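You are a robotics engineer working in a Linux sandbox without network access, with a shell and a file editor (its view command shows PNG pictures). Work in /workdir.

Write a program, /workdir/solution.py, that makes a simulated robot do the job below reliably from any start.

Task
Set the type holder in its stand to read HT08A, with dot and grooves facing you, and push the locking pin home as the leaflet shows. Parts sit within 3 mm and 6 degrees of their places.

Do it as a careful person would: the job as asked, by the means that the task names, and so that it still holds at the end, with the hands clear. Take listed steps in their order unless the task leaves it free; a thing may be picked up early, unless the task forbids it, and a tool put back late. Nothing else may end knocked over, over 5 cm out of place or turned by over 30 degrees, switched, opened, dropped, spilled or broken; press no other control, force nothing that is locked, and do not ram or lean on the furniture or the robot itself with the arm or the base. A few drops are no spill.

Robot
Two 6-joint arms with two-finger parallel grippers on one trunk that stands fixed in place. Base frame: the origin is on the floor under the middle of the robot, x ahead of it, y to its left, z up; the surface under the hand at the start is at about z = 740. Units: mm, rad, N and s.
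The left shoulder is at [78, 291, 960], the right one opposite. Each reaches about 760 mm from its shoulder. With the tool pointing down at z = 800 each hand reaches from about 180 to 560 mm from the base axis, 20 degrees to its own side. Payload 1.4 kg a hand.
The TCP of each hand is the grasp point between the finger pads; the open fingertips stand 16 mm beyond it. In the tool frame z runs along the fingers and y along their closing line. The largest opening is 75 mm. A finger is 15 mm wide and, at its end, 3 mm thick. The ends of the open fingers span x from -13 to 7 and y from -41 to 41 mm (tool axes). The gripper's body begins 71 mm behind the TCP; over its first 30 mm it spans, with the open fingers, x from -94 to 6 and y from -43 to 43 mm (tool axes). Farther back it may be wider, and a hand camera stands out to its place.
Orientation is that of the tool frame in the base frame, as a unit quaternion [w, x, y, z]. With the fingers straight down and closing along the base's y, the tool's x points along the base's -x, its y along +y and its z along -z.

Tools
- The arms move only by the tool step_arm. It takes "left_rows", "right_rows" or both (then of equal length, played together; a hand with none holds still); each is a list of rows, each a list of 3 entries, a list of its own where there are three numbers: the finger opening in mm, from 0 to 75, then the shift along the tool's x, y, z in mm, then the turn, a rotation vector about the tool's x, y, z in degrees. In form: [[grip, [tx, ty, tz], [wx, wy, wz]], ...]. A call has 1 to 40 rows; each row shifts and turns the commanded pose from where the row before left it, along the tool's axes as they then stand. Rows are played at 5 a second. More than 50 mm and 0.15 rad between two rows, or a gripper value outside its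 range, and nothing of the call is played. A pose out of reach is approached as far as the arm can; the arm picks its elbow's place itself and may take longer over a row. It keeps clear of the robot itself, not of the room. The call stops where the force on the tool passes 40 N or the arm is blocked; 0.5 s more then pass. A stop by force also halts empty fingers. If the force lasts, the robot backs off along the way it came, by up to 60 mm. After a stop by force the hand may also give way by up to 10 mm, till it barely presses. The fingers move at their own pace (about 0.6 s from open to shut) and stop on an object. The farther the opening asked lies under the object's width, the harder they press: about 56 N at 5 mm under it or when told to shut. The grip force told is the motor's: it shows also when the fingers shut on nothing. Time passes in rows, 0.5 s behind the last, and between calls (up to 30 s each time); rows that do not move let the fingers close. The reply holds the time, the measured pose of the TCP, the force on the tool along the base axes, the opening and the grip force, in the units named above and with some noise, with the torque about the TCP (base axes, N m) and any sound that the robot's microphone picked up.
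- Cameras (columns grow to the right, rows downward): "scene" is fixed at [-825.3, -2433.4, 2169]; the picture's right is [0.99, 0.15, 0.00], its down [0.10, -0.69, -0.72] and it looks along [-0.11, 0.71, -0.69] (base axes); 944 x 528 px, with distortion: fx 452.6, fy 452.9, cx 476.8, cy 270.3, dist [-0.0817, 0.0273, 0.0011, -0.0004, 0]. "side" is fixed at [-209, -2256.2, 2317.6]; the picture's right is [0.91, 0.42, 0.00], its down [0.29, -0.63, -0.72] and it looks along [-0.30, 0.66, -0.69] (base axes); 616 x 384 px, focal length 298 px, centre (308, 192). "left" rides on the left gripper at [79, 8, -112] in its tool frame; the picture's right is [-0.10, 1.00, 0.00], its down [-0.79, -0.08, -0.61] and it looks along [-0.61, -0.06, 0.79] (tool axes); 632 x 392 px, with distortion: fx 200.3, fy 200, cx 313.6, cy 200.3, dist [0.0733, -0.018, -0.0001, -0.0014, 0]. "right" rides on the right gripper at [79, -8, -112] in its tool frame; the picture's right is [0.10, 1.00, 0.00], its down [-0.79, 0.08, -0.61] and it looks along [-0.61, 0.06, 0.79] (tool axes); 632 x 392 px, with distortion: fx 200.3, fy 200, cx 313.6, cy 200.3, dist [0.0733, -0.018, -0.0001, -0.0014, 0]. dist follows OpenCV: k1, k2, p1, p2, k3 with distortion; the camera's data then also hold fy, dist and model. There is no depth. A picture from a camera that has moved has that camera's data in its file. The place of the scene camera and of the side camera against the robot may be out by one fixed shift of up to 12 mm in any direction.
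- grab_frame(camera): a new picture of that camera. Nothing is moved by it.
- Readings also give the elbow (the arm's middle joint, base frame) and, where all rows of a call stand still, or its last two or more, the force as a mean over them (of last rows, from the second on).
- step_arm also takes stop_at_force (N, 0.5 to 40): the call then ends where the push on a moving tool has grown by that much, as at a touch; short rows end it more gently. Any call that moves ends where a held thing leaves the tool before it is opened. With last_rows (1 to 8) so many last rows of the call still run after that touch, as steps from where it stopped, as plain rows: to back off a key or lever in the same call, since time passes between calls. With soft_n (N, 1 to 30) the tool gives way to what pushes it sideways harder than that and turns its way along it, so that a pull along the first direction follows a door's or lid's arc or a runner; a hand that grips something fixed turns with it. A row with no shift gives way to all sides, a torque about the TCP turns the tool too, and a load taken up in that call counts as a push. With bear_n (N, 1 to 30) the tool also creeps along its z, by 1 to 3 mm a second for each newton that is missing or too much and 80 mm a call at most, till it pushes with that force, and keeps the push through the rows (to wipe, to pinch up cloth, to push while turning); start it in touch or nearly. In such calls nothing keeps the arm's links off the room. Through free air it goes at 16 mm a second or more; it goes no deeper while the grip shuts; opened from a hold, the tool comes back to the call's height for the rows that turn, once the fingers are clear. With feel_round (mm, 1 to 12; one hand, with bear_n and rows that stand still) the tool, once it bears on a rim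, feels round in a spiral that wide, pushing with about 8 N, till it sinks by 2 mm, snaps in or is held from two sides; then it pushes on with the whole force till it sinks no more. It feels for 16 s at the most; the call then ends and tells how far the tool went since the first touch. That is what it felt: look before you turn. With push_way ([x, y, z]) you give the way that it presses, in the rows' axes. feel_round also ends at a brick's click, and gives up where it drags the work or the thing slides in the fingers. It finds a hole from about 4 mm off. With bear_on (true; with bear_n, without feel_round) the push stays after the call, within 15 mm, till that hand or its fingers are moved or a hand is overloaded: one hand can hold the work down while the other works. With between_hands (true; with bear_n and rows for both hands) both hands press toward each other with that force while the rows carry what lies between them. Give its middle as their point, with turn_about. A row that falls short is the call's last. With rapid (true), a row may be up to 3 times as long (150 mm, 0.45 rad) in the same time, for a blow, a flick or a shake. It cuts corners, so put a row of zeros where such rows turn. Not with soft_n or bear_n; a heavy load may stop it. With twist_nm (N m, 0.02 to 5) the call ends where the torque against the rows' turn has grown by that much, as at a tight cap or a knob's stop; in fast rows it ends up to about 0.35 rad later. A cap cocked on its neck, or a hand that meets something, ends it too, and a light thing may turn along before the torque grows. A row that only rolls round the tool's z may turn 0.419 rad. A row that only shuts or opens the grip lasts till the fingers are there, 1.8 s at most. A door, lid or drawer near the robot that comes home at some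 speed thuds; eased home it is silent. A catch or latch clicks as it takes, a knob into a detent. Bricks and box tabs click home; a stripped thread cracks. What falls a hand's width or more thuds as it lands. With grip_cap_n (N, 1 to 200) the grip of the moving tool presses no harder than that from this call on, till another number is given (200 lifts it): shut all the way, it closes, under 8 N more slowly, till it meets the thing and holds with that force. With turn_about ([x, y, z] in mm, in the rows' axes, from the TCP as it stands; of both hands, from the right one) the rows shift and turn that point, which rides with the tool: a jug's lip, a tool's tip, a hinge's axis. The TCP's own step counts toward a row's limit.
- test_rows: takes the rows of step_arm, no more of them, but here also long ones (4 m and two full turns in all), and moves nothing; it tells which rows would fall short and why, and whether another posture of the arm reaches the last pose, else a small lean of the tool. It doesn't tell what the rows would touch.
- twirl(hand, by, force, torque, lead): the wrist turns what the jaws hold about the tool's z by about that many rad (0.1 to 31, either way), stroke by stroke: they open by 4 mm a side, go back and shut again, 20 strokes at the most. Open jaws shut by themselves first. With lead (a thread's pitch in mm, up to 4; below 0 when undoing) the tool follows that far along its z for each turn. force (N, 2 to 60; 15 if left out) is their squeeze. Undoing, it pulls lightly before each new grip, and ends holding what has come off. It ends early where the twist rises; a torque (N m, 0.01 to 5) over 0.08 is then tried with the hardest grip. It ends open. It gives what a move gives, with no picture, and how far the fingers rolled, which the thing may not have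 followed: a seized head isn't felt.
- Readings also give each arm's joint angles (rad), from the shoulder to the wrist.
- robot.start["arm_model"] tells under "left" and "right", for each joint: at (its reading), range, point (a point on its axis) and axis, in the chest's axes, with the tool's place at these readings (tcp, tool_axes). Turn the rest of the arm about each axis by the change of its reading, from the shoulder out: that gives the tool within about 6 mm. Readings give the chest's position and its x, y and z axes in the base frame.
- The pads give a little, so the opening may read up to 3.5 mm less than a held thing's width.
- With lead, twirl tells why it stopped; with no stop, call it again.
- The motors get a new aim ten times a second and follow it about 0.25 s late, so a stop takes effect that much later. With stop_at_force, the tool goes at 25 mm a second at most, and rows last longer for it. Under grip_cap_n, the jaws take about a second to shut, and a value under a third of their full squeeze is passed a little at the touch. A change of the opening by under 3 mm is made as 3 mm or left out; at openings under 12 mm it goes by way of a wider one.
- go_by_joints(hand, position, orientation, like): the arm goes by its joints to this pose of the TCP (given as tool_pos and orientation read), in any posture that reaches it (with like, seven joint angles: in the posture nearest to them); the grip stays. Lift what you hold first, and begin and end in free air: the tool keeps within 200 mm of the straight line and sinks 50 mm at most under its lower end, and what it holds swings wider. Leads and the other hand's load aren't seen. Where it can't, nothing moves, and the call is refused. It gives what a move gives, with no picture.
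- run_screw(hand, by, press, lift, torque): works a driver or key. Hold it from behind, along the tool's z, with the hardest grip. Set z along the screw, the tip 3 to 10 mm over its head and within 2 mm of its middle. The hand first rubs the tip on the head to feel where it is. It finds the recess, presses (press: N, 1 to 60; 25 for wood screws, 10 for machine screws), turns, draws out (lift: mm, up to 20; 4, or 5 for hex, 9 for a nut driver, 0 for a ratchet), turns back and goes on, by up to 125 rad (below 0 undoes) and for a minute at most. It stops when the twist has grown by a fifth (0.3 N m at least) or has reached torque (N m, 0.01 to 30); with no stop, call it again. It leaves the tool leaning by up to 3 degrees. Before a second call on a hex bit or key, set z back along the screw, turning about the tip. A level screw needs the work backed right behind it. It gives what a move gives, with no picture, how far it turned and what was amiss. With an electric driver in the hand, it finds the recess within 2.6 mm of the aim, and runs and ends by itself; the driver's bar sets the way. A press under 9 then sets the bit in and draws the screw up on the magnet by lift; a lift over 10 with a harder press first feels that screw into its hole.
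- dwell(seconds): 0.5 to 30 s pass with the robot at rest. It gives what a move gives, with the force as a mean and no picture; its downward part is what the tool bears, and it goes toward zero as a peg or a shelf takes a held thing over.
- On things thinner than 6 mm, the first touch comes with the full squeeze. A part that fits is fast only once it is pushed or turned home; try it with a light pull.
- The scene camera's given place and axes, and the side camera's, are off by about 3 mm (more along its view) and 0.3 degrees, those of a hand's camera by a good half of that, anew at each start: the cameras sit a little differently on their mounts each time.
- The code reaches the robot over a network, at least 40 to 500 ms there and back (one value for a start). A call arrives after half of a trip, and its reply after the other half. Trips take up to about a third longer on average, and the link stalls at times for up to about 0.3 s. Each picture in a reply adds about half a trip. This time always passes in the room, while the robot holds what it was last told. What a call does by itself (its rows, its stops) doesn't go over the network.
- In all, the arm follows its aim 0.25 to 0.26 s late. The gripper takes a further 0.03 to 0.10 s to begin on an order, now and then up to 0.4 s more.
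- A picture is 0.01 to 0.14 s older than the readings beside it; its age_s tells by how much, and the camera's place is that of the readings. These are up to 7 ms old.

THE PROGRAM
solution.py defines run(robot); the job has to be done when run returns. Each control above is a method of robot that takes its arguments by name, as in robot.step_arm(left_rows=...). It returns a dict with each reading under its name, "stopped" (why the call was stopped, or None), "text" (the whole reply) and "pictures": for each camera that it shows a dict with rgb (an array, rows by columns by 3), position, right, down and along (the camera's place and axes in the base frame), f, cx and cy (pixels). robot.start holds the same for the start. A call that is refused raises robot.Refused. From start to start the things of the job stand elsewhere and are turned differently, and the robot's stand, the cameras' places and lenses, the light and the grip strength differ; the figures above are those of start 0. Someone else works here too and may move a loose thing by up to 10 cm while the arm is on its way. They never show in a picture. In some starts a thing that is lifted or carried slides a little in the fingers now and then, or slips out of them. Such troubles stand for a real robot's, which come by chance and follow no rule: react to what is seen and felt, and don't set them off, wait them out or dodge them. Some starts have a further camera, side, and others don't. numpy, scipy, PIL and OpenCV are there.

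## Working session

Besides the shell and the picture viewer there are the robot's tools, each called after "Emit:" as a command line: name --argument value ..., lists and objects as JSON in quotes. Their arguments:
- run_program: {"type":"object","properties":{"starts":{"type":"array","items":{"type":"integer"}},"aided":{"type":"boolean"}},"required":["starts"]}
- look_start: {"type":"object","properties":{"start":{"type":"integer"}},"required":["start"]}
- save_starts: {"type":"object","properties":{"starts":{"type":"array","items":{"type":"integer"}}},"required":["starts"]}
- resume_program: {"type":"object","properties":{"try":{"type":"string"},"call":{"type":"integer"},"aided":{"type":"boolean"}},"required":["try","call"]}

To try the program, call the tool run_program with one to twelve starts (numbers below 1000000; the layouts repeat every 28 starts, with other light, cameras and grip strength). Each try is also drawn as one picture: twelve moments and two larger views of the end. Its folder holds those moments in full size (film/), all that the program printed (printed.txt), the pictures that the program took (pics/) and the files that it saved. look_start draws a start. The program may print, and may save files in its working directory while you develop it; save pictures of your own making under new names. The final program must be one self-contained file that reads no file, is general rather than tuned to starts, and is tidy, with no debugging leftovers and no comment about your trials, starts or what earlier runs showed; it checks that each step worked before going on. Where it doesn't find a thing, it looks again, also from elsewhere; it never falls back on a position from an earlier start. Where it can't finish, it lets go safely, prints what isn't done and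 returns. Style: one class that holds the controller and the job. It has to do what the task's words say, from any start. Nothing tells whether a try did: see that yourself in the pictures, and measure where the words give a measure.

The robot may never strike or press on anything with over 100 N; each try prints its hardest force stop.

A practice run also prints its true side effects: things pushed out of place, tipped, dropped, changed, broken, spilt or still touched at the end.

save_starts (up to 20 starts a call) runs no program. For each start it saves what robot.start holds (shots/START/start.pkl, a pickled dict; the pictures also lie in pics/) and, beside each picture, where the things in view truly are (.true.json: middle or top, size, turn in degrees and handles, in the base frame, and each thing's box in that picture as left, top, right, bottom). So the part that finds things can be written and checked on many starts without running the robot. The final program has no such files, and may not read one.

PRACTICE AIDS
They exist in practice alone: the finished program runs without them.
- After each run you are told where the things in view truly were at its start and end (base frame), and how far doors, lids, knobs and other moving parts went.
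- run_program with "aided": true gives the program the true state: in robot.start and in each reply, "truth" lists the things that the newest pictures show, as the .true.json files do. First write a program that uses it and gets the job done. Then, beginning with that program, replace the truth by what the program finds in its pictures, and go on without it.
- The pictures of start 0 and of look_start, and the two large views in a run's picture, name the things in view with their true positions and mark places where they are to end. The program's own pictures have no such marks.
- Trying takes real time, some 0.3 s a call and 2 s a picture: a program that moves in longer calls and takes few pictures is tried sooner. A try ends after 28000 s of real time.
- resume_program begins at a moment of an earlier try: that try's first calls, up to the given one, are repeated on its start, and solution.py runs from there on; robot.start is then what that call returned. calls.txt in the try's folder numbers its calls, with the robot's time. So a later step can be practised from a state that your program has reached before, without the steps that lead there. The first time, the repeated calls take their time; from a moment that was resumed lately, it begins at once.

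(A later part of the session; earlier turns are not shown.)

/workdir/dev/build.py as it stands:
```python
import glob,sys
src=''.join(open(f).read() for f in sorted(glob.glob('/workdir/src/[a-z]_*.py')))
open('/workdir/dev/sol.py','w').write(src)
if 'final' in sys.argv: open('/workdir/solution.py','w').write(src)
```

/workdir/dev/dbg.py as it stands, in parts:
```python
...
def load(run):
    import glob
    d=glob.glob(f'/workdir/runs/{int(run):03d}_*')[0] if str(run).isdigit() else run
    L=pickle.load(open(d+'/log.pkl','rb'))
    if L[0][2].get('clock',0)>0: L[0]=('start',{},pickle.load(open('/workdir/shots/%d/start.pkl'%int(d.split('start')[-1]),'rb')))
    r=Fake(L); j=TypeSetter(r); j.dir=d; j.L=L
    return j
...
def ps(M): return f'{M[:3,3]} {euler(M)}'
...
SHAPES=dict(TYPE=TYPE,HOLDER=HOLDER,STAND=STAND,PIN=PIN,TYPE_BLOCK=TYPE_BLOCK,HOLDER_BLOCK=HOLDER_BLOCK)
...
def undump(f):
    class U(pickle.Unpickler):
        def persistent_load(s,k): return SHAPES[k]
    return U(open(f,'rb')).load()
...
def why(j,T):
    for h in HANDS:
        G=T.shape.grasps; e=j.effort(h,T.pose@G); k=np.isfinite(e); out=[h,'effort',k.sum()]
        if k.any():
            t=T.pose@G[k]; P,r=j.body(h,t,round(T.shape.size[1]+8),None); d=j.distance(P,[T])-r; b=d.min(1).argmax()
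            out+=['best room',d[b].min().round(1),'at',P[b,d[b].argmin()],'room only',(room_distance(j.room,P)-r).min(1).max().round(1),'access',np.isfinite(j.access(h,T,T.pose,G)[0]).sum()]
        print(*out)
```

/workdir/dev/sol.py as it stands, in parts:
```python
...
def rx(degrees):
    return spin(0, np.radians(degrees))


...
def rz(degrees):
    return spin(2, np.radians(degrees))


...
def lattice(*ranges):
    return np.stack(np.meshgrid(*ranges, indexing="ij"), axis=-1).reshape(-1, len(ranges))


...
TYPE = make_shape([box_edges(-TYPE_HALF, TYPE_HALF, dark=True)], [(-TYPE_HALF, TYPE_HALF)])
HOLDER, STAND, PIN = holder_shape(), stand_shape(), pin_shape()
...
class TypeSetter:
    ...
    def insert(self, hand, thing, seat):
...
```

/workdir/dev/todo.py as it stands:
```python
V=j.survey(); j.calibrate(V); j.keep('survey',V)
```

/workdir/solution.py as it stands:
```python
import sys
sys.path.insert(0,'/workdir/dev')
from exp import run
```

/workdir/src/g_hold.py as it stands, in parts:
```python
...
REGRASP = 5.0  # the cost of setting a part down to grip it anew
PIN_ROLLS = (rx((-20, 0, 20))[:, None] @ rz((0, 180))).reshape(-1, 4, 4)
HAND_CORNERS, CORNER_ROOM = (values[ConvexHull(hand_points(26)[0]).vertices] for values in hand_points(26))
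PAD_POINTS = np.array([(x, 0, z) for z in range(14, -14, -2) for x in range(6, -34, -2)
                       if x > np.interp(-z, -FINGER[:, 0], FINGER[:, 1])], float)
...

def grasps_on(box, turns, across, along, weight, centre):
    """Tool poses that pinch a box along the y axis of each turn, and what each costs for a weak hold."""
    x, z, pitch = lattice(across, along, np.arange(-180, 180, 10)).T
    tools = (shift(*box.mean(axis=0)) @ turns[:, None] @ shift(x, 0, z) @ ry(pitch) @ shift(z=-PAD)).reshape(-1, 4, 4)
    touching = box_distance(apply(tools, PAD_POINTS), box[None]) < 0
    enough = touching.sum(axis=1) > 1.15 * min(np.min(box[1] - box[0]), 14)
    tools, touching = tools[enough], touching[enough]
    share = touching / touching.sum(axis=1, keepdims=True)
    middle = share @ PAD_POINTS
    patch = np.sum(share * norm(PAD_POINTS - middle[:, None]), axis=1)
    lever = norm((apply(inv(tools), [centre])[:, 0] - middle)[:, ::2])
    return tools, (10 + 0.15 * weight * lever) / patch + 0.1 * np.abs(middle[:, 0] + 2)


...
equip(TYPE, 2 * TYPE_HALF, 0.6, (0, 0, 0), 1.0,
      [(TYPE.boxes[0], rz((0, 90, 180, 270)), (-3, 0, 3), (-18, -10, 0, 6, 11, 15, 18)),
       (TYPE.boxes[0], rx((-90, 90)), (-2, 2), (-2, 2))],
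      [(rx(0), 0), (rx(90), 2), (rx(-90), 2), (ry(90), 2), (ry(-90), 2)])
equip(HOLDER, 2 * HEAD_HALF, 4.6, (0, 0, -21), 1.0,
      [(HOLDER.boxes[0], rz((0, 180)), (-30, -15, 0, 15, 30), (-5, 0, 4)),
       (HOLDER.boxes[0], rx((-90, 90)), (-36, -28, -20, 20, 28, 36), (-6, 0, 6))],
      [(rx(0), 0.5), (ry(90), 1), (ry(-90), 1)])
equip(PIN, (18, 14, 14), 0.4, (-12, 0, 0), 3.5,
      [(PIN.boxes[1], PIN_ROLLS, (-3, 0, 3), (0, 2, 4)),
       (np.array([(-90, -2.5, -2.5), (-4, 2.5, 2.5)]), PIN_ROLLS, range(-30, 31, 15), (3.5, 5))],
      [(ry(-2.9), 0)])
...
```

```bash
cd /workdir && cat src/n_find.py; cat /tmp/t2.py; cat dev/exp.py; cat dev/dbg.py
```

```text
    # ------------------------------------------------------------ looking

    def look_at(self, hand, points, liking, reach=(175, 215, 270, 330, 400)):
        """A picture of the points from the free place whose line of sight is liked best, or None."""
        arm, points, here = self.arms[hand], np.array(points), self.tool(hand)
        targets = apply(arm.mount, (np.array(reach)[:, None, None] * SIGHTS).reshape(-1, 3))
        poses = (shift(*points.mean(axis=0)) @ OUTLOOKS[:, None] @ shift(*-targets.T)).reshape(-1, 4, 4)
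        poses = np.concatenate([[here], poses[solve_joints(arm, poses)[1] > 0.12]])
        sights = (poses @ arm.mount)[:, :3, 3] - points.mean(axis=0)
        merits = (liking(unit(sights)) - np.maximum(norm(sights), reach[0]) / 700 - angle_between(poses, here) / 1500
                  - norm(poses[:, :3, 3] - here[:3, 3]) / 4000 + 0.1 * (np.arange(len(poses)) == 0))
        order, tried = np.argsort(-merits), 0
        things = [thing for thing in self.others() if box_distance(apply(inv(thing.pose), points), thing.shape.boxes).min() > 0]
        for some in np.array_split(order, len(order) // 60 + 1):
            for i in some[(self.clearance(hand, poses[some]) > 18) & (self.arm_gap(hand, poses[some]) > 33)]:
                view = Record(lens=arm.lens, pose=poses[i] @ true_mount(arm))
                view.clear = erode(self.clear_pixels(hand, view), 9)
                ray = points.mean(axis=0) + np.outer(np.arange(25, 150, 5), unit(sights[i]))
                if in_sight(view, points, things).all() and (self.room is None or room_distance(self.room, ray).min() > 0):
                    if i == 0 or self.travel(hand, poses[i]):
                        return self.look(hand)
                    tried += 1
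                    if tried > 3:
                        return None
        return None

    def look_from(self, points, direction, reach=(175, 215, 270)):
        """A picture of the points from about this direction, by the free hand that is better placed."""
        middle, free = np.mean(points, axis=0), [hand for hand in HANDS if not self.arms[hand].held]

        def nearest_sight(hand):
            arm = self.arms[hand]
            poses = shift(*middle) @ OUTLOOKS @ shift(*-apply(arm.mount, reach[0] * EZ))
            sights = unit((poses @ arm.mount)[:, :3, 3] - middle) @ direction
            return np.max(sights * (solve_joints(arm, poses)[1] > 0.12)) - norm(self.tool(hand)[:3, 3] - middle) / 4000

        for hand in sorted(free, key=nearest_sight, reverse=True):
            other = other_hand(hand)
            if other in free and norm(self.tool(other)[:2, 3] - middle[:2]) < 250:
                self.travel(other, PARKED[other][0])
            view = self.look_at(hand, points, lambda sights: 2 * sights @ direction, reach)
            if view:
                return view
        return None

    def look_round(self, point, count=6):
        """Pictures of a place and its surroundings from all sides."""
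        point = np.r_[point[:2], TABLE + 45]
        views = [self.look_from([point], unit([np.cos(angle), np.sin(angle), 1.1 + 0.7 * (k % 2)]), (230, 270))
                 for k, angle in enumerate(np.linspace(0, 2 * np.pi, count, endpoint=False))]
        return [view for view in views if view]

    def survey(self, turn=0):
        """Pictures of the whole table from both hands."""
        views = []
        for hand in HANDS[::-1]:
            self.park(other_hand(hand))
            for k, place in enumerate(SURVEY[hand]):
                pose = leaning(*place) @ rz(turn)
                q, margin = solve_joints(self.arms[hand], pose)
                if margin > 0.03 and self.travel(hand, pose):
                    self.follow(hand, [tool_pose(self.arms[hand], q + NUDGES[k % 8])], hold=1)
                    views.append(self.look(hand))
        return views

    def calibrate(self, views):
        for hand, arm in self.arms.items():
            own = [view for view in views if view.hand == hand]
            arm.hue = table_hue(own)
            for view in own:
                mark_table(view, arm.hue)
        for reach, cell, sigma, step in ((16, 3, 5, 16), (8, 1.5, 1.5, 28), (4, 1.2, 0.7, 24)):
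            adjust_errors(self.arms, views, match_table(views, reach, cell, step), sigma)
        for arm in self.arms.values():
            arm.masks, arm.limits = {}, arm.limits + arm.errors[:6, None]
        self.table = table_map(views)

    # ------------------------------------------------------------ finding things

    def take_stock(self):
        """Calibrates the arms, finds the stand and the parts, and maps what else is on the table."""
        views = self.survey()
        self.calibrate(views)
        for turn in (20, -20, None):
            solid, extent = hull(vote(views))
            self.stand = find_fixture(STAND, views, solid, extent, 25)
            if self.stand and self.stand.agreement > 0.4:
                break
            if turn is None:
                raise Trouble("the stand isn't found")
            views = views[::2] + self.survey(turn)
        self.things, self.fixed = [self.stand], [self.stand]
        self.area = extent & (COLUMNS[..., 1] > self.stand.pose[1, 3] - 330)
        for shape, name in ((TYPE_BLOCK, None), (HOLDER, "holder"), (HOLDER_BLOCK, None), (PIN, "pin"), (TYPE, "type")):
            if name:
                self.search(shape, views, self.area)
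            else:
                block = find_fixture(shape, views, solid, self.area, 45, self.things)
                self.things += [block] if block and block.agreement > 0.4 else []
        self.room = map_room(views, self.things, self.stand)

    def search(self, shape, views, area):
        """Looks in pictures for parts of a shape and takes note of those that show well."""
        known = self.others()
        votes = vote(views, [thing for thing in known if thing.shape is TYPE])
        if shape is TYPE:
            found, least = find_types(views, votes, area[..., None], known), 0.6
        elif shape is HOLDER:
            found, least = find_holder(views, hull(votes)[0], area, known), 0.44
        else:
            found, least = find_pin(views, votes, area, known), 0.36
        for thing in found:
            resting = shape is not PIN and come_to_rest(thing, views, known)
            likely = thing.agreement > (0.47 if resting and shape is TYPE and thing.pose[2, 3] < TABLE + 65 else least)
            if thing.evidence > READABLE or likely and (shape is not TYPE or abs(sunk(thing, known)) < 4):
                self.things.append(thing)
                self.enrol(thing)
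        if self.room:
            clear_room(self.room, [thing for thing in found if thing in self.things and thing.sure])

    def enrol(self, thing):
        """Files a part under its name, in place of any earlier sighting."""
        self.parts = {name: part for name, part in self.parts.items() if part is not thing}
        if thing.shape is not TYPE or thing.evidence > READABLE:
            earlier = self.parts.get(thing.name, thing)
            if earlier is not thing and earlier not in self.fixed:
                self.forget(earlier)
            self.parts.setdefault(thing.name, thing)

    def forget(self, thing):
        self.things = [other for other in self.things if other is not thing]
        self.parts = {name: part for name, part in self.parts.items() if part is not thing}

    def inspect(self, thing):
        """Looks at a part from more sides until it is sure what it is and which way it faces."""
        def sides():
            for normal in np.array([EZ, -EZ, -EY, EY, EX, -EX] if thing.shape is TYPE else [-EY, EY]) @ thing.pose[:3, :3].T:
                yield normal, 0
            for swing in (-25, 25) if thing.evidence > 5 else ():
                for normal in np.array([EZ, -EY]) @ thing.pose[:3, :3].T:
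                    yield normal, swing

        views, agreements, others, thing.inspected = [], [], self.others(thing), True
        for normal, swing in sides():
            if thing.sure or normal[2] < -0.6:
                continue
            rim = np.max(thing.shape.boxes[0] @ thing.pose[:3, :3].T @ normal)
            view = self.look_from([thing.pose[:3, 3] + (rim + 1) * normal], apply(rz(swing), unit(normal + 0.6 * EZ)),
                                  (150, 180, 220))
            if view is None:
                continue
            shown = as_shown(thing, view, others)
            views, agreements = views + [view], agreements + [shown.agreement] * int(shown.samples > 35)
            if len(agreements) > 2 and np.mean(sorted(agreements)[-2:]) < 0.42:
                self.lose(thing)
                return False
            if thing.shape is TYPE:
                read_type(thing, read_view(view, shown.pose, others), others)
                self.enrol(thing)
            else:
                turn_to_dot(thing, views, others)
        return thing.sure
import sys; sys.path.insert(0,'/workdir/dev')
from dbg import *
j=undump('/workdir/dev/ck/stock21.pkl'); print(len(PIN.grasps),(span(PIN,PIN.grasps)==5).sum(),len(TYPE.grasps),len(HOLDER.grasps))
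for n in ('H','pin'):
  T=j.parts[n]
  for sk in [(0,0)]+SKEWS[0]+SKEWS[1]:
    for h in HANDS:
        c,o=j.access(h,T,T.pose,T.shape.grasps,sk); c=c+T.shape.costs
        if np.isfinite(c).any(): k=c.argmin(); print(n,sk,h,np.isfinite(c).sum(),c[k].round(1),o[k],gdesc(T.shape.grasps[k]))
from dbg import *
import traceback,warnings; warnings.filterwarnings("ignore","Gimbal")
class Counted:
    def __init__(s,r,n=0): s.r=r; s.start=r.start; s.n=n; s.Refused=r.Refused; s.T={}
    def __getattr__(s,n):
        def f(**kw):
            s.n+=1; o=getattr(s.r,n)(**kw); s.last=o
            if n=='grab_frame' and o.get('truth'): s.T={NAMES.get(t['name'],t['name']):t for t in o['truth']}
            if n=='test_rows' and ('short' in o['text'] and 'no row' not in o['text'].lower()): print('   test_rows',o['text'][:200].replace(chr(10),' | '))
            if o.get('stopped'): print('   !! stopped',o['stopped'],'call',s.n)
            return o
        return f
def f1(v): return '['+' '.join(f'{x:.1f}' for x in v)+']'
KEEP=False
class X(TypeSetter):
    before=None
    def say(s,*a): print(f'[{s.robot.n} t{s.reply["clock"]:.0f}]',*a,file=LOG,flush=True)
    def advance(s,name):
        s.ck(name); return super().advance(name)
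    def ck(s,name):
        r=s.robot; s.robot=None; s.n0=r.n; rep=s.reply; s.reply={k:v for k,v in rep.items() if k not in('pictures','truth')}
        dump(s,f'/workdir/dev/ck/run/{os.getcwd().split("start")[-1]}_{rep["clock"]:.1f}.pkl'); s.robot=r
        s.say('== CK',name)
    def take_stock(s):
        if s.room: return
        super().take_stock(); s.say('stock',' '.join(f'{n}:{t.agreement:.2f}'+('' if t.sure else '?') for n,t in s.parts.items()),'unread',len(s.unread()),'stand',ps(s.stand.pose))
    def lay_down(s,h): s.say('!! lay_down'); super().lay_down(h)
    def best_plan(s,T,seats,only=None):
        p=super().best_plan(T,seats,only)
        if p: s.say('plan',T.name,p.hand,f'c{p.cost:.1f} o{p.opening:.0f}'+(f' SKEW{p.skew}' if any(p.skew) else ''),gdesc(p.grasp),f'low {f1(p.seat.low)}' if p.seat else 'rest '+(ps(p.rest) if p.rest is not None else 'ANY'))
        else: s.say('plan NONE',T.name,ps(T.pose))
        return p
    def shot(s,tag,views,things,centre=None,keep=False):
        if KEEP or keep: dump(Record(views=[Record(**{k:x for k,x in v.__dict__.items() if k in('pose','lens','rgb','clear','hand')}) for v in views],things=things,others=s.others(*things),truth=s.robot.T.get(things[0].name),before=X.before,hue={h:a.hue for h,a in s.arms.items()},tools={h:s.tool(h) for h in HANDS},stand=s.stand.pose),f'{s.robot.n:03d}_{tag}.pkl')
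        grid([draw(v,things,size=400,centre=centre or things[0],pad=22,others=s.others(*things),dots=tag!='insp',gain=1.6 if tag=='insp' else 1) for v in views],3,f'{s.robot.n:03d}_{tag}.png')
    def check_place(s,hand,T,reach):
        X.before=b=T.pose
        try: return super().check_place(hand,T,reach)
        finally: s.shot('place',[X.seen],[T]); s.say('  place',f'm{X.seen.matches}',f1(twist_between(X.seen.reckoned@inv(s.arms[hand].mount),X.seen.pose@inv(s.arms[hand].mount))*[1,1,1,57,57,57]),f'a{T.agreement:.2f} n{T.samples:.0f}',f1(twist_between(b,T.pose)*[1,1,1,57,57,57]))
    all=[]; log=None
    def look(s,hand): s.__class__.seen=super().look(hand); X.all=X.all[-3:]+[s.seen]; X.log is not None and X.log.append(s.seen); return s.seen
    def two_views(s,*a):
        V=super().two_views(*a); X.V=V
        if len(V)<2: s.say('  ONE VIEW'); s.keep('oneview',a)
        return V
    def keep(s,tag,extra=None):
        r=s.robot; s.robot=None; s.reply={k:v for k,v in s.reply.items() if k not in('pictures','truth')}
        dump((s,extra),f'{r.n:03d}_{tag}.pkl'); s.robot=r
    def measure_grip(s,hand,points,axis,anchored,*a):
        T=s.arms[hand].held; b=T.grip; X.before=T.pose; g=super().measure_grip(hand,points,axis,anchored,*a)
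        s.say('  grip',f'w{s.opening(hand)} a{T.agreement:.2f}','anch',*[f'{getattr(v,"agreement",0):.2f}/{v.matches}' for v in X.V],'slip',f1(twist_between(b,T.grip)*[1,1,1,57,57,57]),'corr',f1(twist_between(T.grip,g)*[1,1,1,57,57,57]))
        T.pose=s.tool(hand)@g; s.shot('grip',X.V,[T]+(s.fixed if anchored else [])); return g
    seat=None
    def play(s,hand,aims):
        try: super().play(hand,aims)
        except Trouble: s.say('PLAY',ps(aims[-1]),s.reply['stopped'],[l for l in s.reply['text'].split(chr(10)) if 'reach' in l],s.arm_gap(hand,[s.tool(hand)])); raise
    def follow(s,hand,poses,force=np.zeros(3),*a,**k):
        super().follow(hand,poses,force,*a,**k); T=s.arms[hand].held
        if sys._getframe(1).f_code.co_name=='push': s.say('    push',len(poses),f1(force),f1(sys._getframe(2).f_locals['tip']()[:3,3]),s.reply[hand+'_ft_force'])
        if X.seat and T and np.any(force):
            g=sys._getframe(2).f_locals.get('grip',T.grip); P=inv(X.seat.hole)@s.tool(hand)@g@X.seat.foot
            X.stages.append(f1(apply(P,X.seat.low)-X.seat.low)+f'{np.array(s.reply[hand+"_ft_force"])@X.seat.hole[:3,2]:.0f}')
    def lead_in(s,hand,T,seat,grip):
        X.stages=[]; X.seat=seat; ok=None
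        try: ok=super().lead_in(hand,T,seat,grip); return ok
        finally: s.say('  lead',ok,' '.join(X.stages).replace('  ',' ').replace('[ ','[')); X.seat=None
    def let_go(s,hand):
        T=s.arms[hand].held; f=sys._getframe(1)
        if f.f_code.co_name=='set_down': s.say('  down',f.f_locals['depth'],f"{s.tool(hand)[2,3]-f.f_locals['tool'][2,3]:.1f}")
        super().let_go(hand)
    def find_bore(s,hand,seat,grip):
        n=s.robot.n; ok=super().find_bore(hand,seat,grip); s.say('  bore',ok is not None,'calls',s.robot.n-n,f1((inv(seat.hole)@s.tool(hand)@grip@seat.foot)[:3,3])); return ok
    def drive(s,hand,seat,grip):
        n=s.robot.n; super().drive(hand,seat,grip); s.say('  drive calls',s.robot.n-n,f1((inv(seat.hole)@s.tool(hand)@grip@seat.foot)[:3,3]))
    def check_seat(s,T,seat,views):
        X.all=list(views)
        try: super().check_seat(T,seat,views)
        finally:
            t=s.robot.T.get(T.name); s.say('  seat',f'a{T.agreement:.2f}',[round(float(v.agreement),2) for v in X.all],f1(twist_between(seat_pose(seat,-seat.depth),T.pose)*[1,1,1,57,57,57]),t and (t['centre'],t['yaw'],t['tilt']) or '')
            s.shot('seat',X.all,[T]+[o for o in s.fixed if o is not T])
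    def find(s,name):
        super().find(name); s.say('  find',name,name in s.parts and ps(s.parts[name].pose),'unread',len(s.unread()))
    def inspect(s,T):
        X.log=[]; r=super().inspect(T); V=X.log; X.log=None
        if V:
            s.shot('insp',V,[T],keep=True); s.say('  elev',[int(np.degrees(np.arcsin(unit(v.pose[:3,3]-T.pose[:3,3])[2]))) for v in V],[int(norm(v.pose[:3,3]-T.pose[:3,3])) for v in V])
        s.say('  inspect',T.name,r,f'a{T.agreement:.2f} e{getattr(T,"evidence",0):.0f}',ps(T.pose)); return r
    def attempt(s,action,*a):
        def logged(*a):
            try: return action(*a)
            except Trouble as e: s.say('!!',e); raise
            except Exception: s.say('!!!! EXC'); traceback.print_exc(file=LOG); raise
        if action==s.recover:
            try: logged()
            except Exception: pass
        else: super().attempt(logged,*a)
def run(robot):
    global T0,LOG; T0=time.time(); LOG=open('log.txt','w'); out=sys.stdout; sys.stdout=open('prints.txt','w') if 'work' in open('/workdir/dev/todo.py').read() else LOG
    if robot.start.get('clock',0)>0:
        F=glob.glob(f'/workdir/dev/ck/run/{os.getcwd().split("start")[-1]}_*.pkl'); c=robot.start['clock']; gap=lambda f:abs(float(f.split('_')[-1][:-4])-c)
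        best=min(map(gap,F)); f=max([f for f in F if gap(f)<best+1.5],key=os.path.getmtime); print('resume',c,f)
        j=undump(f); j.__dict__.setdefault('shifted',[]); j.__dict__.setdefault('rested',[]); j.surveys=j.surveys if isinstance(j.surveys,list) else []; j.robot=Counted(robot,j.n0); j.note(robot.start); [(a.masks.clear(),a.__dict__.setdefault('stops',0)) for a in j.arms.values()]
    else: j=X(Counted(robot))
    try: exec(open('/workdir/dev/todo.py').read(),{**globals(),'j':j})
    except Exception: traceback.print_exc(file=LOG)
    j.say('end',round(time.time()-T0)); sys.stdout=out
import sys,pickle,time,os
sys.path.insert(0,'/workdir/dev')
from sol import *
np.set_printoptions(precision=2,suppress=True,linewidth=190)
DOWN=ry(180)
class Logged:
    def __init__(s,r): s.r=r; s.start=r.start; s.log=[('start',{},r.start)]; s.Refused=r.Refused
    def __getattr__(s,n):
        def f(**kw):
            o=getattr(s.r,n)(**kw); s.log.append((n,kw,o)); return o
        return f
    def save(s): pickle.dump(s.log,open('log.pkl','wb'))
class Fake:
    class Refused(Exception): pass
    def __init__(s,L): s.start=L[0][2]
    def grab_frame(s,camera): return s.next
def load(run):
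    import glob
    d=glob.glob(f'/workdir/runs/{int(run):03d}_*')[0] if str(run).isdigit() else run
    L=pickle.load(open(d+'/log.pkl','rb'))
    if L[0][2].get('clock',0)>0: L[0]=('start',{},pickle.load(open('/workdir/shots/%d/start.pkl'%int(d.split('start')[-1]),'rb')))
    r=Fake(L); j=TypeSetter(r); j.dir=d; j.L=L
    return j
def views(j,upto=None):
    j.views=[]
    for i,(n,kw,o) in enumerate(j.L[1:],1):
        if 'clock' in o: j.note(o)
        if n=='grab_frame':
            j.robot.next=o; v=TypeSetter.look(j,kw['camera']); v.call=i; v.truth=o.get('truth'); j.views.append(v)
            if upto and len(j.views)>=upto: break
    return j.views
def showcal(j):
    for h,a in j.arms.items():
        p=a.errors; print(h,'off',np.degrees(p[:6]),'mount',p[6:9],np.degrees(p[9:12]),'sag',np.degrees(p[12:18]),'back',np.degrees(p[18:24]),'base',p[24:27],np.degrees(p[27:29]))
def grid(ims,cols=3,out='/workdir/pics/m.png'):
    ims=[np.dstack([i]*3) if i.ndim==2 else i for i in ims]
    rows=[ims[i:i+cols] for i in range(0,len(ims),cols)]
    rows=[np.hstack([np.pad(i,((0,max(j.shape[0] for j in r)-i.shape[0]),(0,3),(0,0))) for i in r]) for r in rows if r]
    W=max(r.shape[1] for r in rows); cv2.imwrite(out,np.vstack([np.pad(r,((0,3),(0,W-r.shape[1]),(0,0))) for r in rows])[...,::-1].astype(np.uint8))
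def euler(M): return Rotation.from_matrix(M[:3,:3]).as_euler('xyz',True)
def draw(v,things,size=460,pad=14,gain=1.,dots=True,centre=None,others=()):
    U=[project(v,outline(detailed(t),t.pose,v,[o for o in [*things,*others] if o is not t])[0]) for t in things]
    A=project(v,np.vstack([apply(t.pose,t.shape.skin) for t in (things if centre is None else [centre])])); A=A[A[:,0]>-900]
    if not len(A): return np.zeros((size,size,3),np.uint8)
    c=(A.min(0)+A.max(0))/2;h=(A.max(0)-A.min(0)).max()/2+pad; s=size/2/h
    W=np.array([[s,0,s*(h-c[0])],[0,s,s*(h-c[1])]]);im=cv2.warpAffine(v.rgb,W,(size,size),flags=cv2.INTER_CUBIC)
    im=np.clip(255*(im/255.*gain)**(0.8 if gain>1 else 1),0,255).astype(np.uint8)
    if dots:
      for u,col in zip(U,[(0,255,0),(255,255,0),(255,0,255),(0,255,255)]*9):
        for p in u@W[:,:2].T+W[:,2]: cv2.circle(im,tuple(int(x) for x in p*16),12,col,-1,cv2.LINE_AA,4)
    return im
thing=sighting
def seterr(j,f='/workdir/dev/err11.pkl'):
    for h,(e,hue) in pickle.load(open(f,'rb')).items(): j.arms[h].errors=e; j.arms[h].hue=hue
    return j
def ps(M): return f'{M[:3,3]} {euler(M)}'
import glob
SETS={int(d.split('start')[-1]):d for d in sorted(glob.glob('/workdir/runs/01[789]_*')) if os.path.exists(d+'/log.pkl') and os.path.getsize(d+'/log.pkl')>1e7}
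NAMES={'figure eight type':'8','figure zero type':'0','type holder':'holder','locking pin':'pin',**{f'letter {c} type':c.upper() for c in 'ahtvmx'}}
def dataset(s,fresh=False):
    j=load(SETS[s]); V=views(j); f=f'/workdir/dev/ck/cal{s}.pkl'
    if fresh or not os.path.exists(f):
        t=time.time(); j.calibrate(V)
        pickle.dump(({h:(a.errors,a.hue) for h,a in j.arms.items()},[v.scatter for v in V]),open(f,'wb'))
    E,S=pickle.load(open(f,'rb'))
    for h,(e,hue) in E.items(): j.arms[h].errors=e; j.arms[h].hue=hue
    for v,sc in zip(V,S): v.scatter=sc; place_view(j.arms[v.hand],v); mark_table(v,j.arms[v.hand].hue)
    j.T={NAMES.get(t['name'],t['name']):t for v in V for t in v.truth}
    return j,V
PAL=np.array([(0,0,60),(200,200,200),(200,120,40),(0,0,0),(255,255,0),(255,0,0),(0,140,255),(0,200,0)],np.uint8)
def topimg(a,lo,hi,k=2.2):
    im=cv2.applyColorMap(np.clip((a[::-1,::-1]-lo)/(hi-lo)*255,0,255).astype(np.uint8),cv2.COLORMAP_TURBO)[...,::-1]
    return cv2.resize(im,None,fx=k,fy=k,interpolation=cv2.INTER_NEAREST)
def tilt(M): return np.degrees(np.arccos(np.clip(M[2,2],-1,1)))
def nearest(j,p):
    n=min(j.T,key=lambda n:norm(np.array(j.T[n]['centre'])-p)); return n,np.round(p-j.T[n]['centre'],1)
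def basics(s,fresh=False):
    j,V=dataset(s); f=f'/workdir/dev/ck/bas{s}.pkl'; W=vote(V); solid,ext=hull(W)
    if fresh or not os.path.exists(f):
        st=find_fixture(STAND,V,solid,ext,25); H=find_holder(V,solid,ext,[st]); P=find_pin(V,W,ext,[st,H]); pickle.dump([t.pose for t in (st,H,P)],open(f,'wb'))
    B=[thing(sh,p) for sh,p in zip((STAND,HOLDER,PIN),pickle.load(open(f,'rb')))]
    return j,V,W,solid,ext,B

def stocked(s,fresh=False):
    f=f'/workdir/dev/ck/stock{s}.pkl'
    if fresh or not os.path.exists(f):
        j,V=dataset(s); j.survey=lambda: V; j.calibrate=lambda v: None; t=time.time(); j.take_stock(); print('stock',round(time.time()-t,1))
        del j.survey,j.calibrate,j.views,j.L; j.robot=None; j.reply={k:v for k,v in j.reply.items() if k!='pictures'}; dump(j,f)
    return undump(f)
SHAPES=dict(TYPE=TYPE,HOLDER=HOLDER,STAND=STAND,PIN=PIN,TYPE_BLOCK=TYPE_BLOCK,HOLDER_BLOCK=HOLDER_BLOCK)
def dump(o,f):
    class P(pickle.Pickler):
        def persistent_id(s,x): return next((k for k,v in SHAPES.items() if v is x),None)
    with open(f,'wb') as h: P(h).dump(o)
def undump(f):
    class U(pickle.Unpickler):
        def persistent_load(s,k): return SHAPES[k]
    return U(open(f,'rb')).load()
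def gdesc(G): return f"{G[:3,3]+PAD*G[:3,2]} x{G[:3,0].round(1)} z{G[:3,2].round(1)}"
def ckpt(s,t=None):
    F=glob.glob(f'/workdir/dev/ck/run/{s}_*.pkl'); f=max(F,key=os.path.getmtime) if t is None else max([f for f in F if abs(float(f.split('_')[-1][:-4])-t)<1],key=os.path.getmtime)
    import exp; j=undump(f); j.__class__=TypeSetter; j.__dict__.setdefault('shifted',[]); j.__dict__.setdefault('rested',[]); j.surveys=j.surveys if isinstance(j.surveys,list) else []
    for a in j.arms.values(): a.errors=np.r_[a.errors,np.zeros(30-len(a.errors))]
    return j
def why(j,T):
    for h in HANDS:
        G=T.shape.grasps; e=j.effort(h,T.pose@G); k=np.isfinite(e); out=[h,'effort',k.sum()]
        if k.any():
            t=T.pose@G[k]; P,r=j.body(h,t,round(T.shape.size[1]+8),None); d=j.distance(P,[T])-r; b=d.min(1).argmax()
            out+=['best room',d[b].min().round(1),'at',P[b,d[b].argmin()],'room only',(room_distance(j.room,P)-r).min(1).max().round(1),'access',np.isfinite(j.access(h,T,T.pose,G)[0]).sum()]
        print(*out)
```

```bash
cd /workdir && echo 'j.work()' > dev/todo.py && python3 dev/build.py && time python3 /tmp/t2.py; cat src/c_hand.py; sed -n 1,120p src/d_shape.py
```

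```text
4104 2160 3312 2376
H (20, -18) left 2 12.3 47.0 [-3.  0. 15.] x[ 0.9 -0.   0.5] z[ 0.5 -0.  -0.9]
H (20, -18) right 2 12.3 47.0 [-3.  0. 15.] x[ 0.9 -0.   0.5] z[ 0.5 -0.  -0.9]
H (-40, 18) right 1 17.0 53.0 [-3.  0. 18.] x[ 0.9 -0.   0.3] z[ 0.3 -0.  -0.9]


# ---------------------------------------------------------------- the hand's own shape

# A finger from tip to root: z, far edge in x, thickness (tool frame, mm).
FINGER = np.array([(15, -7, 3), (0, -20, 5.5), (-13, -33, 8), (-32, -56, 16), (-42, -87, 20),
                   (-53, -96, 25), (-70, -96, 25)])
FINGER_BACK = 7.0
HAND_BOXES = [((-95, -44, -101), (7, 44, -68)), ((-80, -36, -145), (-8, 36, -101)),
              ((-8, -24, -135), (70, 24, -112)), ((64, -30, -146), (101, 30, -101)),
              ((-82, -40, -205), (-6, 40, -145))]
HAND_OUTLINE = np.array([((-96, -62, -205), (7, 62, -32)), ((-56, -54, -32), (7, 54, 15)),
                         ((7, -30, -146), (101, 30, -101))], float)
TRUNK = np.array([((-110, -490, 830), (150, 490, 902)), ((-110, -40, 900), (-20, 40, 1500)),
                  ((20, 250, 900), (130, 350, 1020)), ((20, -350, 900), (130, -250, 1020))], float)
# The robot's own guard keeps about these balls on the hand (centre, radius) out of this box.
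GUARD_BALLS = np.array([(-41, 0, -83, 82), (-29, 0, -38, 71), (67, 0, -125, 36)], float)
GUARD_BOX = np.array([((-110, -490, 799), (150, 490, 860))], float)


def spaced(a, b, gap):
    return np.linspace(a, b, max(2, int(np.ceil(np.max(np.abs(np.subtract(b, a))) / gap)) + 1))


def box_skin(low, high, gap):
    P = np.stack(np.meshgrid(*[spaced(a, b, gap) for a, b in zip(low, high)]), axis=-1).reshape(-1, 3)
    return P[np.any((P == low) | (P == high), axis=1)]


@lru_cache(maxsize=None)
def hand_pieces(opening, gap=10.0):
    """Points on the convex pieces of a hand."""
    pieces = []
    for side in (-1, 1):
        for a, b in zip(FINGER, FINGER[1:]):
            fine = gap * (0.6 if b[0] > -20 else 1.2)
            pieces.append(np.array([(x, side * (opening / 2 + y), z)
                                    for z, edge, thick in spaced(a, b, 1.5 * fine)
                                    for x in spaced(edge, FINGER_BACK, fine) for y in (0, thick)]))
    return pieces + [box_skin(low, high, 1.6 * gap) for low, high in HAND_BOXES]


@lru_cache(maxsize=None)
def hand_points(opening):
    """Points on a hand and the room to allow round each."""
    P = np.unique(np.vstack(hand_pieces(opening, 9.0)[:4] + hand_pieces(opening, 9.0)[6:10]
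                            + hand_pieces(opening, 14.0)[4:6] + hand_pieces(opening, 14.0)[10:]), axis=0)
    return P, np.interp(P[:, 2], (-70, -10, 5), (7, 2, 0))


def box_distance(P, boxes):
    """How far points lie outside the nearest of some boxes."""
    d = np.abs(P[..., None, :] - boxes.mean(axis=1)) - (boxes[:, 1] - boxes[:, 0]) / 2
    return (norm(np.maximum(d, 0)) + np.minimum(d.max(axis=-1), 0)).min(axis=-1)


def fill_hull(mask, uv):
    uv = uv[uv[:, 0] > -900]
    if len(uv) > 2:
        cv2.fillConvexPoly(mask, cv2.convexHull(np.round(uv).astype(np.int32)), 1)


def own_hand_mask(lens, mount, opening):
    mask = np.zeros(lens.size[::-1], np.uint8)
    for piece in hand_pieces(opening, 7.0)[:-3]:
        fill_hull(mask, to_pixels(lens, apply(inv(mount), piece)))
    return dilate(mask, 5)


def arm_beads(frames):
    """Centres and radii of balls that cover an arm from the shoulder to the wrist."""
    p = frames[..., :3, 3]
    t = np.linspace(0, 1, 6)[:, None]
    beads = [p[..., i, None, :] * (1 - t) + p[..., i + 1, None, :] * t for i in (1, 2)]
    return np.concatenate(beads + [p[..., 4:5, :]], axis=-2), np.r_[[50.0] * 6, 62, 60, 55, 50, 45, 42, 45]


def other_arm_mask(view, frames, opening):
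    mask = np.zeros(view.lens.size[::-1], np.uint8)
    for piece in hand_pieces(round(opening)):
        fill_hull(mask, project(view, apply(frames[6], piece)))
    ball = unit(box_skin((-1, -1, -1), (1, 1, 1), 0.5))
    for centre, radius in zip(*arm_beads(frames)):
        fill_hull(mask, project(view, centre + radius * ball))
    return dilate(mask, 5)


# ---------------------------------------------------------------- colours

def add_colours(view):
    logs = np.log(blur(view.rgb, 0.8) + 3)
    view.shade = logs.mean(axis=2)
    logs = blur(logs, 0.8)
    view.hue = logs[..., :2] - logs[..., 1:]


def table_pixels(view):
    x, y = np.meshgrid(np.arange(200, 620, 5), np.arange(-200, 380, 5))
    uv = project(view, np.stack([x, y, 0 * x + TABLE], axis=-1).reshape(-1, 3))
    return uv[lookup(view.clear, uv) > 0]


def table_hue(views):
    """The commonest hue over the work area."""
    hues = np.vstack([sample(view.hue, table_pixels(view)) for view in views])
    hue = np.median(hues, axis=0)
    for _ in range(6):
        hue = hues[np.all(np.abs(hues - hue) < [0.04, 0.06], axis=1)].mean(axis=0)
    return hue


UNSEEN, BARE, WOOD, BLACK, BRASS, RED, OTHER, KNOWN = range(8)


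def mark_table(view, hue):
    """Sorts the pixels by colour."""
    tint = view.hue - hue.astype(np.float32)
    warm, yellow = tint[..., 0], tint[..., 1]
    like = (np.abs(warm) < 0.06) & (np.abs(yellow) < 0.085) & (view.shade > np.log(40)) & (view.clear > 0)
    view.table = erode(dilate(erode(like, 5), 5), 5)
    view.bright = np.median(view.shade[view.table > 0]) if view.table.any() else np.log(120)
    view.grey = view.rgb.mean(axis=2, dtype=np.float32) / np.float32(np.exp(view.bright))
    light = view.shade - view.bright
    steep = norm(np.dstack(np.gradient(view.shade))) > 0.055
    gloss = (yellow < -0.1) & (warm - 0.4 * yellow > 0.045) & (warm < 0.08) & (light < 0)
    black = erode(dilate(view.clear * ((light < -0.95) | (erode(gloss, 2) > 0)), 5), 5)
    view.kinds = (view.clear * np.select(
        [black > 0, warm > 0.75, (yellow > 0.45) & (yellow > 2 * warm + 0.15), (warm > 0.12) & (yellow > 0.1),
         dilate(erode(like & ~steep & (light > -0.6), 3), 3) > 0],
        [BLACK, RED, BRASS, WOOD, BARE], OTHER)).astype(np.uint8)


# ---------------------------------------------------------------- the parts' shapes
# Seen from the front, x runs to the right, y to the back and z up. An edge sample holds its
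# point, its direction, the normals of its two faces and, if known, the way to its darker side.

TYPE_HALF = np.array([7.0, 7.0, 21.5])
HEAD_HALF = np.array([47.0, 13.5, 13.5])
SHANK_RADIUS, HOLDER_HEIGHT = 9.0, 67.0
SLOT_PITCH, SLOT_HALF, SLOT_DEPTH = 17.1, 7.3, 20.0
PIN_HOLE = np.array([47.0, -8.0, -10.7])
PIN_SHAFT, PIN_HEAD, PIN_HEAD_RADIUS = 90.0, 18.0, 7.0
PLATE, SEAT, RAILS = 7.6, 48.5, 53.0


def edge(a, b, first, second, dark=(0, 0, 0), gap=2.5):
    a, b = np.array(a, float), np.array(b, float)
    length = norm(b - a)
    count = max(1, round((length - 2) / gap))
    along = 1 + (np.arange(count) + 0.5) * (length - 2) / count
    return np.array([[a + unit(b - a) * t, unit(b - a), first, second, dark] for t in along])


def box_edges(low, high, skip=(), dark=False, gap=2.5):
    """The edges of a box but those of the faces (axis, 0 for low or 1 for high) in skip."""
    corners, edges = np.array([low, high], float), []
    for k in range(3):
        i, j = (k + 1) % 3, (k + 2) % 3
        for a, b in ((0, 0), (0, 1), (1, 0), (1, 1)):
            if (i, a) not in skip and (j, b) not in skip:
                ends = corners.copy()
                ends[:, i], ends[:, j] = corners[a, i], corners[b, j]
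                first, second = np.eye(3)[i] * (2 * a - 1), np.eye(3)[j] * (2 * b - 1)
                edges.append(edge(*ends, first, second, -dark * unit(first + second), gap))
    return np.vstack(edges)


def ring(centre, normal, radius, rim=False, dark=False):
    u = unit(np.cross(normal, [0.3, 0.5, 0.8]))
    angles = np.linspace(0, 2 * np.pi, int((3 + 3 * rim) * radius), endpoint=False)
    spokes = np.outer(np.cos(angles), u) + np.outer(np.sin(angles), np.cross(normal, u))
    return np.array([[centre + radius * d, np.cross(normal, d), normal, d if rim else normal,
                      -dark * unit(d + rim * normal)] for d in spokes])


def make_shape(edges, boxes, rods=(), hiding=None):
    """boxes enclose the thing; the first `hiding` of them also hide what is behind them.

    A rod has two ends, a radius, and 1 if it is darker than its surroundings or -1 if lighter."""
    lines = [edge(a, b, EZ, -EZ, gap=5) for a, b, radius, _ in rods if radius < 3]
    return Record(edges=np.vstack(edges), sketch=np.vstack([np.vstack(edges)[::3], *lines]), rods=rods,
                  boxes=np.array(boxes, float), hiding=np.array(boxes[:hiding], float),
                  radius=norm(np.abs(boxes).max(axis=(0, 1))),
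                  skin=np.vstack([box_skin(*box, 7.0) for box in boxes]))


def sighting(shape, pose, name=None):
    """A thing at a pose. It is sure once its name and the way it faces are known."""
    return Record(shape=shape, pose=pose, name=name, sure=False, inspected=False, lifted=False,
                  tally=0, evidence=0, agreement=0)


def block_shape(length, depth, height):
    box = (-length / 2, -depth / 2, 0), (length / 2, depth / 2, height)
    return make_shape([box_edges(*box, [(2, 0)], gap=4)], [box])


def holder_shape():
    head = (-HEAD_HALF - [0, 0, 13.5], HEAD_HALF - [0, 0, 13.5])
    edges = [box_edges(*head, gap=3.5), ring([0, -13.5, -11], -EY, 5), ring(PIN_HOLE, EX, 4)]
    for slot in range(-2, 3):
        for out in (EX, EY, -EX, -EY):
            middle, half = slot * SLOT_PITCH * EX + SLOT_HALF * out, SLOT_HALF * np.cross(EZ, out)
            edges.append(edge(middle - half, middle + half, EZ, EZ, -out, 3.5))
    return make_shape(edges, [head, ((-9, -9, -HOLDER_HEIGHT), (9, 9, -27))],
                      [((0, 0, -62), (0, 0, -29), SHANK_RADIUS, 0)], hiding=1)


def stand_shape():
    plate, body = ((-61.5, -36.5, 0), (61.5, 36.5, PLATE)), ((-34, -21.5, PLATE), (34, 21.5, SEAT))
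    rails = [((-34, y, SEAT), (34, y + 7.5, RAILS)) for y in (-21.5, 14)]
    edges = [box_edges(*plate, [(2, 0)], gap=5), box_edges(*body, [(2, 1)], gap=4),
             ring(SEAT * EZ, EZ, 9.55, dark=True), ring([0, -21.5, 35.3], -EY, 5)]
    edges += [box_edges(*rail, [(2, 0)], gap=5) for rail in rails]
    for side in (-1, 1):
        edges += [edge([34 * side, -14, SEAT], [34 * side, 14, SEAT], side * EX, EZ, gap=4),
                  ring([50 * side, 0, PLATE + 1], EZ, 5.5)]
    bolts = [((x - 6, -6, PLATE), (x + 6, 6, PLATE + 5)) for x in (-50, 50)]
    return make_shape(edges, [plate, body, *rails, *bolts], hiding=4)


def pin_shape():
    head = ((0, -7, -7), (PIN_HEAD, 7, 7))
    return make_shape([ring(0 * EX, -EX, 7, rim=True, dark=True), ring(PIN_HEAD * EX, EX, 7, rim=True, dark=True)],
                      [((0, -5, -5), (PIN_HEAD, 5, 5)), head, ((-PIN_SHAFT, -2.5, -2.5), (0, 2.5, 2.5))],
                      [((-84, 0, 0), (-1, 0, 0), 1.9, -1), ((0, 0, 0), (PIN_HEAD, 0, 0), 7.0, 1)], hiding=1)


TYPE = make_shape([box_edges(-TYPE_HALF, TYPE_HALF, dark=True)], [(-TYPE_HALF, TYPE_HALF)])
HOLDER, STAND, PIN = holder_shape(), stand_shape(), pin_shape()
TYPE_BLOCK, HOLDER_BLOCK = block_shape(176, 84, 16), block_shape(68, 68, 38)


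def behind(P, eye, boxes):
    """Which points a box hides from the eye."""
    way = eye - P
    way = np.where(np.abs(way) < 1e-6, 1e-6, way)
    a, b = (boxes[:, None, 0] + 0.3 - P) / way, (boxes[:, None, 1] - 0.3 - P) / way
    enter, leave = np.minimum(a, b).max(axis=2), np.maximum(a, b).min(axis=2)
    return np.any((leave > np.maximum(enter, 0)) & (enter < 1), axis=0)


def in_sight(view, P, others):
    seen = lookup(view.clear, project(view, P)) > 0
    for other in others:
        back = inv(other.pose)
        seen &= ~behind(apply(back, P), apply(back, view.pose[:3, 3]), other.shape.hiding)
    return seen


real	1m0.231s
user	0m56.839s
sys	0m2.535s
```

Emit:
look_start --start 21

```text
clock: 0.0
left_tool_pos: [326.7, 326.0, 977.9]
left_orientation: [0.003, 0.004, 1.0, 0.004]
left_ft_force: [-0.7, -0.7, -0.8]
left_torque: [-0.01, -0.01, -0.02]
left_width: 75.0
left_grasp_force: 0.0
left_joint angles: [-0.079, 0.145, 0.0, 1.677, 1.314, 1.58, -0.087]
left_elbow: [117.9, 303.9, 1220.9]
right_tool_pos: [305.1, -376.2, 975.3]
right_orientation: [-0.005, 0.005, 1.0, -0.003]
right_ft_force: [0.4, -0.4, 0.1]
right_torque: [-0.03, 0.02, -0.01]
right_width: 75.0
right_grasp_force: 0.0
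right_joint angles: [-0.253, 0.11, 0.0, 1.73, 1.311, 1.58, -0.244]
right_elbow: [107.0, -311.9, 1222.0]
chest position: [0.1, 0.0, 959.9]
chest axes: [[1.0, 0.0, 0.0], [0.0, 1.0, 0.0], [0.0, 0.0, 1.0]]
pictures: runs/077_start21/pics/000_scene.png, runs/077_start21/pics/000_right.png, runs/077_start21/pics/000_left.png, runs/077_start21/pics/000_side.png
```

View /workdir/runs/077_start21/pics/000_left.png

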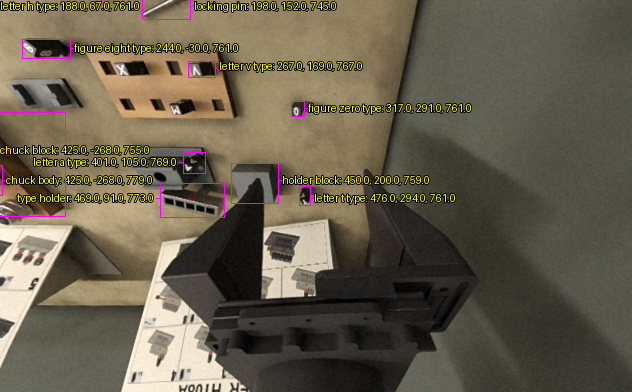

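```bash
cd /workdir && cat > /tmp/t3.py <<'E'
import sys; sys.path.insert(0,'/workdir/dev')
from dbg import *
j=undump('/workdir/dev/ck/stock21.pkl')
for t in j.things: print(t.name, [k for k,v in SHAPES.items() if v is t.shape], ps(t.pose))
why(j,j.parts['pin'])
E
python3 /tmp/t3.py; python3 - <<'E'
import json,glob
for f in glob.glob('/workdir/shots/21/*scene*.true.json')+glob.glob('/workdir/shots/21/pics/*scene*.true.json'):
    for t in json.load(open(f)): print({k:v for k,v in t.items() if k in('name','centre','yaw','tilt','size')})
E
```

```text
None ['STAND'] [408.26  47.87 740.2 ] [  0.23   0.   -90.11]
None ['TYPE_BLOCK'] [277.32  97.51 738.61] [ -0.08   0.05 -89.61]
holder ['HOLDER'] [456.65  89.04 806.37] [   0.08    0.11 -107.77]
None ['HOLDER_BLOCK'] [436.84 198.83 739.05] [ -0.     0.24 -89.8 ]
pin ['PIN'] [174.63 184.14 747.2 ] [  0.79  -2.57 106.15]
T ['TYPE'] [462.42 293.69 761.14] [ -0.1    0.15 -62.74]
8 ['TYPE'] [232.34 -32.85 761.21] [ -0.71  -0.22 128.52]
M ['TYPE'] [300.34 120.83 766.95] [ -0.54  -0.58 -89.58]
A ['TYPE'] [389.1  103.38 769.02] [  -0.      0.07 -121.48]
V ['TYPE'] [253.71 166.73 766.64] [  0.59   0.78 -89.49]
X ['TYPE'] [254.4   74.64 766.1 ] [ -0.07   0.25 -89.33]
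0 ['TYPE'] [303.05 289.59 761.06] [ 0.08 -0.12 90.07]
H ['TYPE'] [175.12  63.39 761.24] [ -0.2    0.04 176.54]
left effort 174 best room 3.9 at [241.73 160.19 796.17] room only 9.2 access 0
right effort 110 best room -8.8 at [228.38 -36.23 762.3 ] room only 8.9 access 0Traceback (most recent call last):
  File "<stdin>", line 3, in <module>
AttributeError: 'str' object has no attribute 'items'
```

```bash
cd /workdir && python3 - <<'E'
import sys; sys.path.insert(0,'dev'); from sub import sub
f='src/g_hold.py'
sub(f,'''PIN_ROLLS = (rx((-20, 0, 20))[:, None] @ rz((0, 180))).reshape(-1, 4, 4)
''','''PIN_ROLLS = (rx((-20, 0, 20))[:, None] @ rz((0, 180))).reshape(-1, 4, 4)
ALL_ROUND, FROM_ABOVE = range(-180, 180, 10), range(110, 251, 10)
''')
sub(f,'''def grasps_on(box, turns, across, along, weight, centre):''','''def grasps_on(box, turns, across, along, pitches, weight, centre):''')
sub(f,'''lattice(across, along, np.arange(-180, 180, 10)).T''','''lattice(across, along, pitches).T''')
sub(f,'''(-18, -10, 0, 6, 11, 15, 18)),
       (TYPE.boxes[0], rx((-90, 90)), (-2, 2), (-2, 2))],''','''(-18, -10, 0, 6, 11, 15, 18), ALL_ROUND),
       (TYPE.boxes[0], rx((-90, 90)), (-2, 2), (-2, 2), ALL_ROUND)],''')
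sub(f,'''(-30, -15, 0, 15, 30), (-5, 0, 4)),''','''(-30, -15, 0, 15, 30), (-5, 0, 4), ALL_ROUND),''')
sub(f,'''(-36, -28, -20, 20, 28, 36), (-6, 0, 6))],''','''(-36, -28, -20, 20, 28, 36), (-6, 0, 6), ALL_ROUND)],''')
sub(f,'''      [(PIN.boxes[1], PIN_ROLLS, (-3, 0, 3), (0, 2, 4)),
       (np.array([(-90, -2.5, -2.5), (-4, 2.5, 2.5)]), PIN_ROLLS, range(-30, 31, 15), (3.5, 5))],''',
'''      [(PIN.boxes[1], PIN_ROLLS, (-3, 0, 3), (0, 2, 4), FROM_ABOVE),
       (PIN.boxes[1] + [(0, 0, 0), (0, 0, 3)], rz((-90, 90)), (-3, 0, 3), (5, 6.5), FROM_ABOVE),
       (np.array([(-90, -2.5, -2.5), (-4, 2.5, 2.5)]), PIN_ROLLS, range(-30, 31, 15), (3.5, 5), FROM_ABOVE)],''')
E
python3 dev/build.py && time python3 /tmp/t2.py
```

```text
1888 900 3312 2376
H (20, -18) left 2 12.3 47.0 [-3.  0. 15.] x[ 0.9 -0.   0.5] z[ 0.5 -0.  -0.9]
H (20, -18) right 2 12.3 47.0 [-3.  0. 15.] x[ 0.9 -0.   0.5] z[ 0.5 -0.  -0.9]
H (-40, 18) right 1 17.0 53.0 [-3.  0. 18.] x[ 0.9 -0.   0.3] z[ 0.3 -0.  -0.9]
real	1m3.166s
user	0m59.736s
sys	0m2.929s
```

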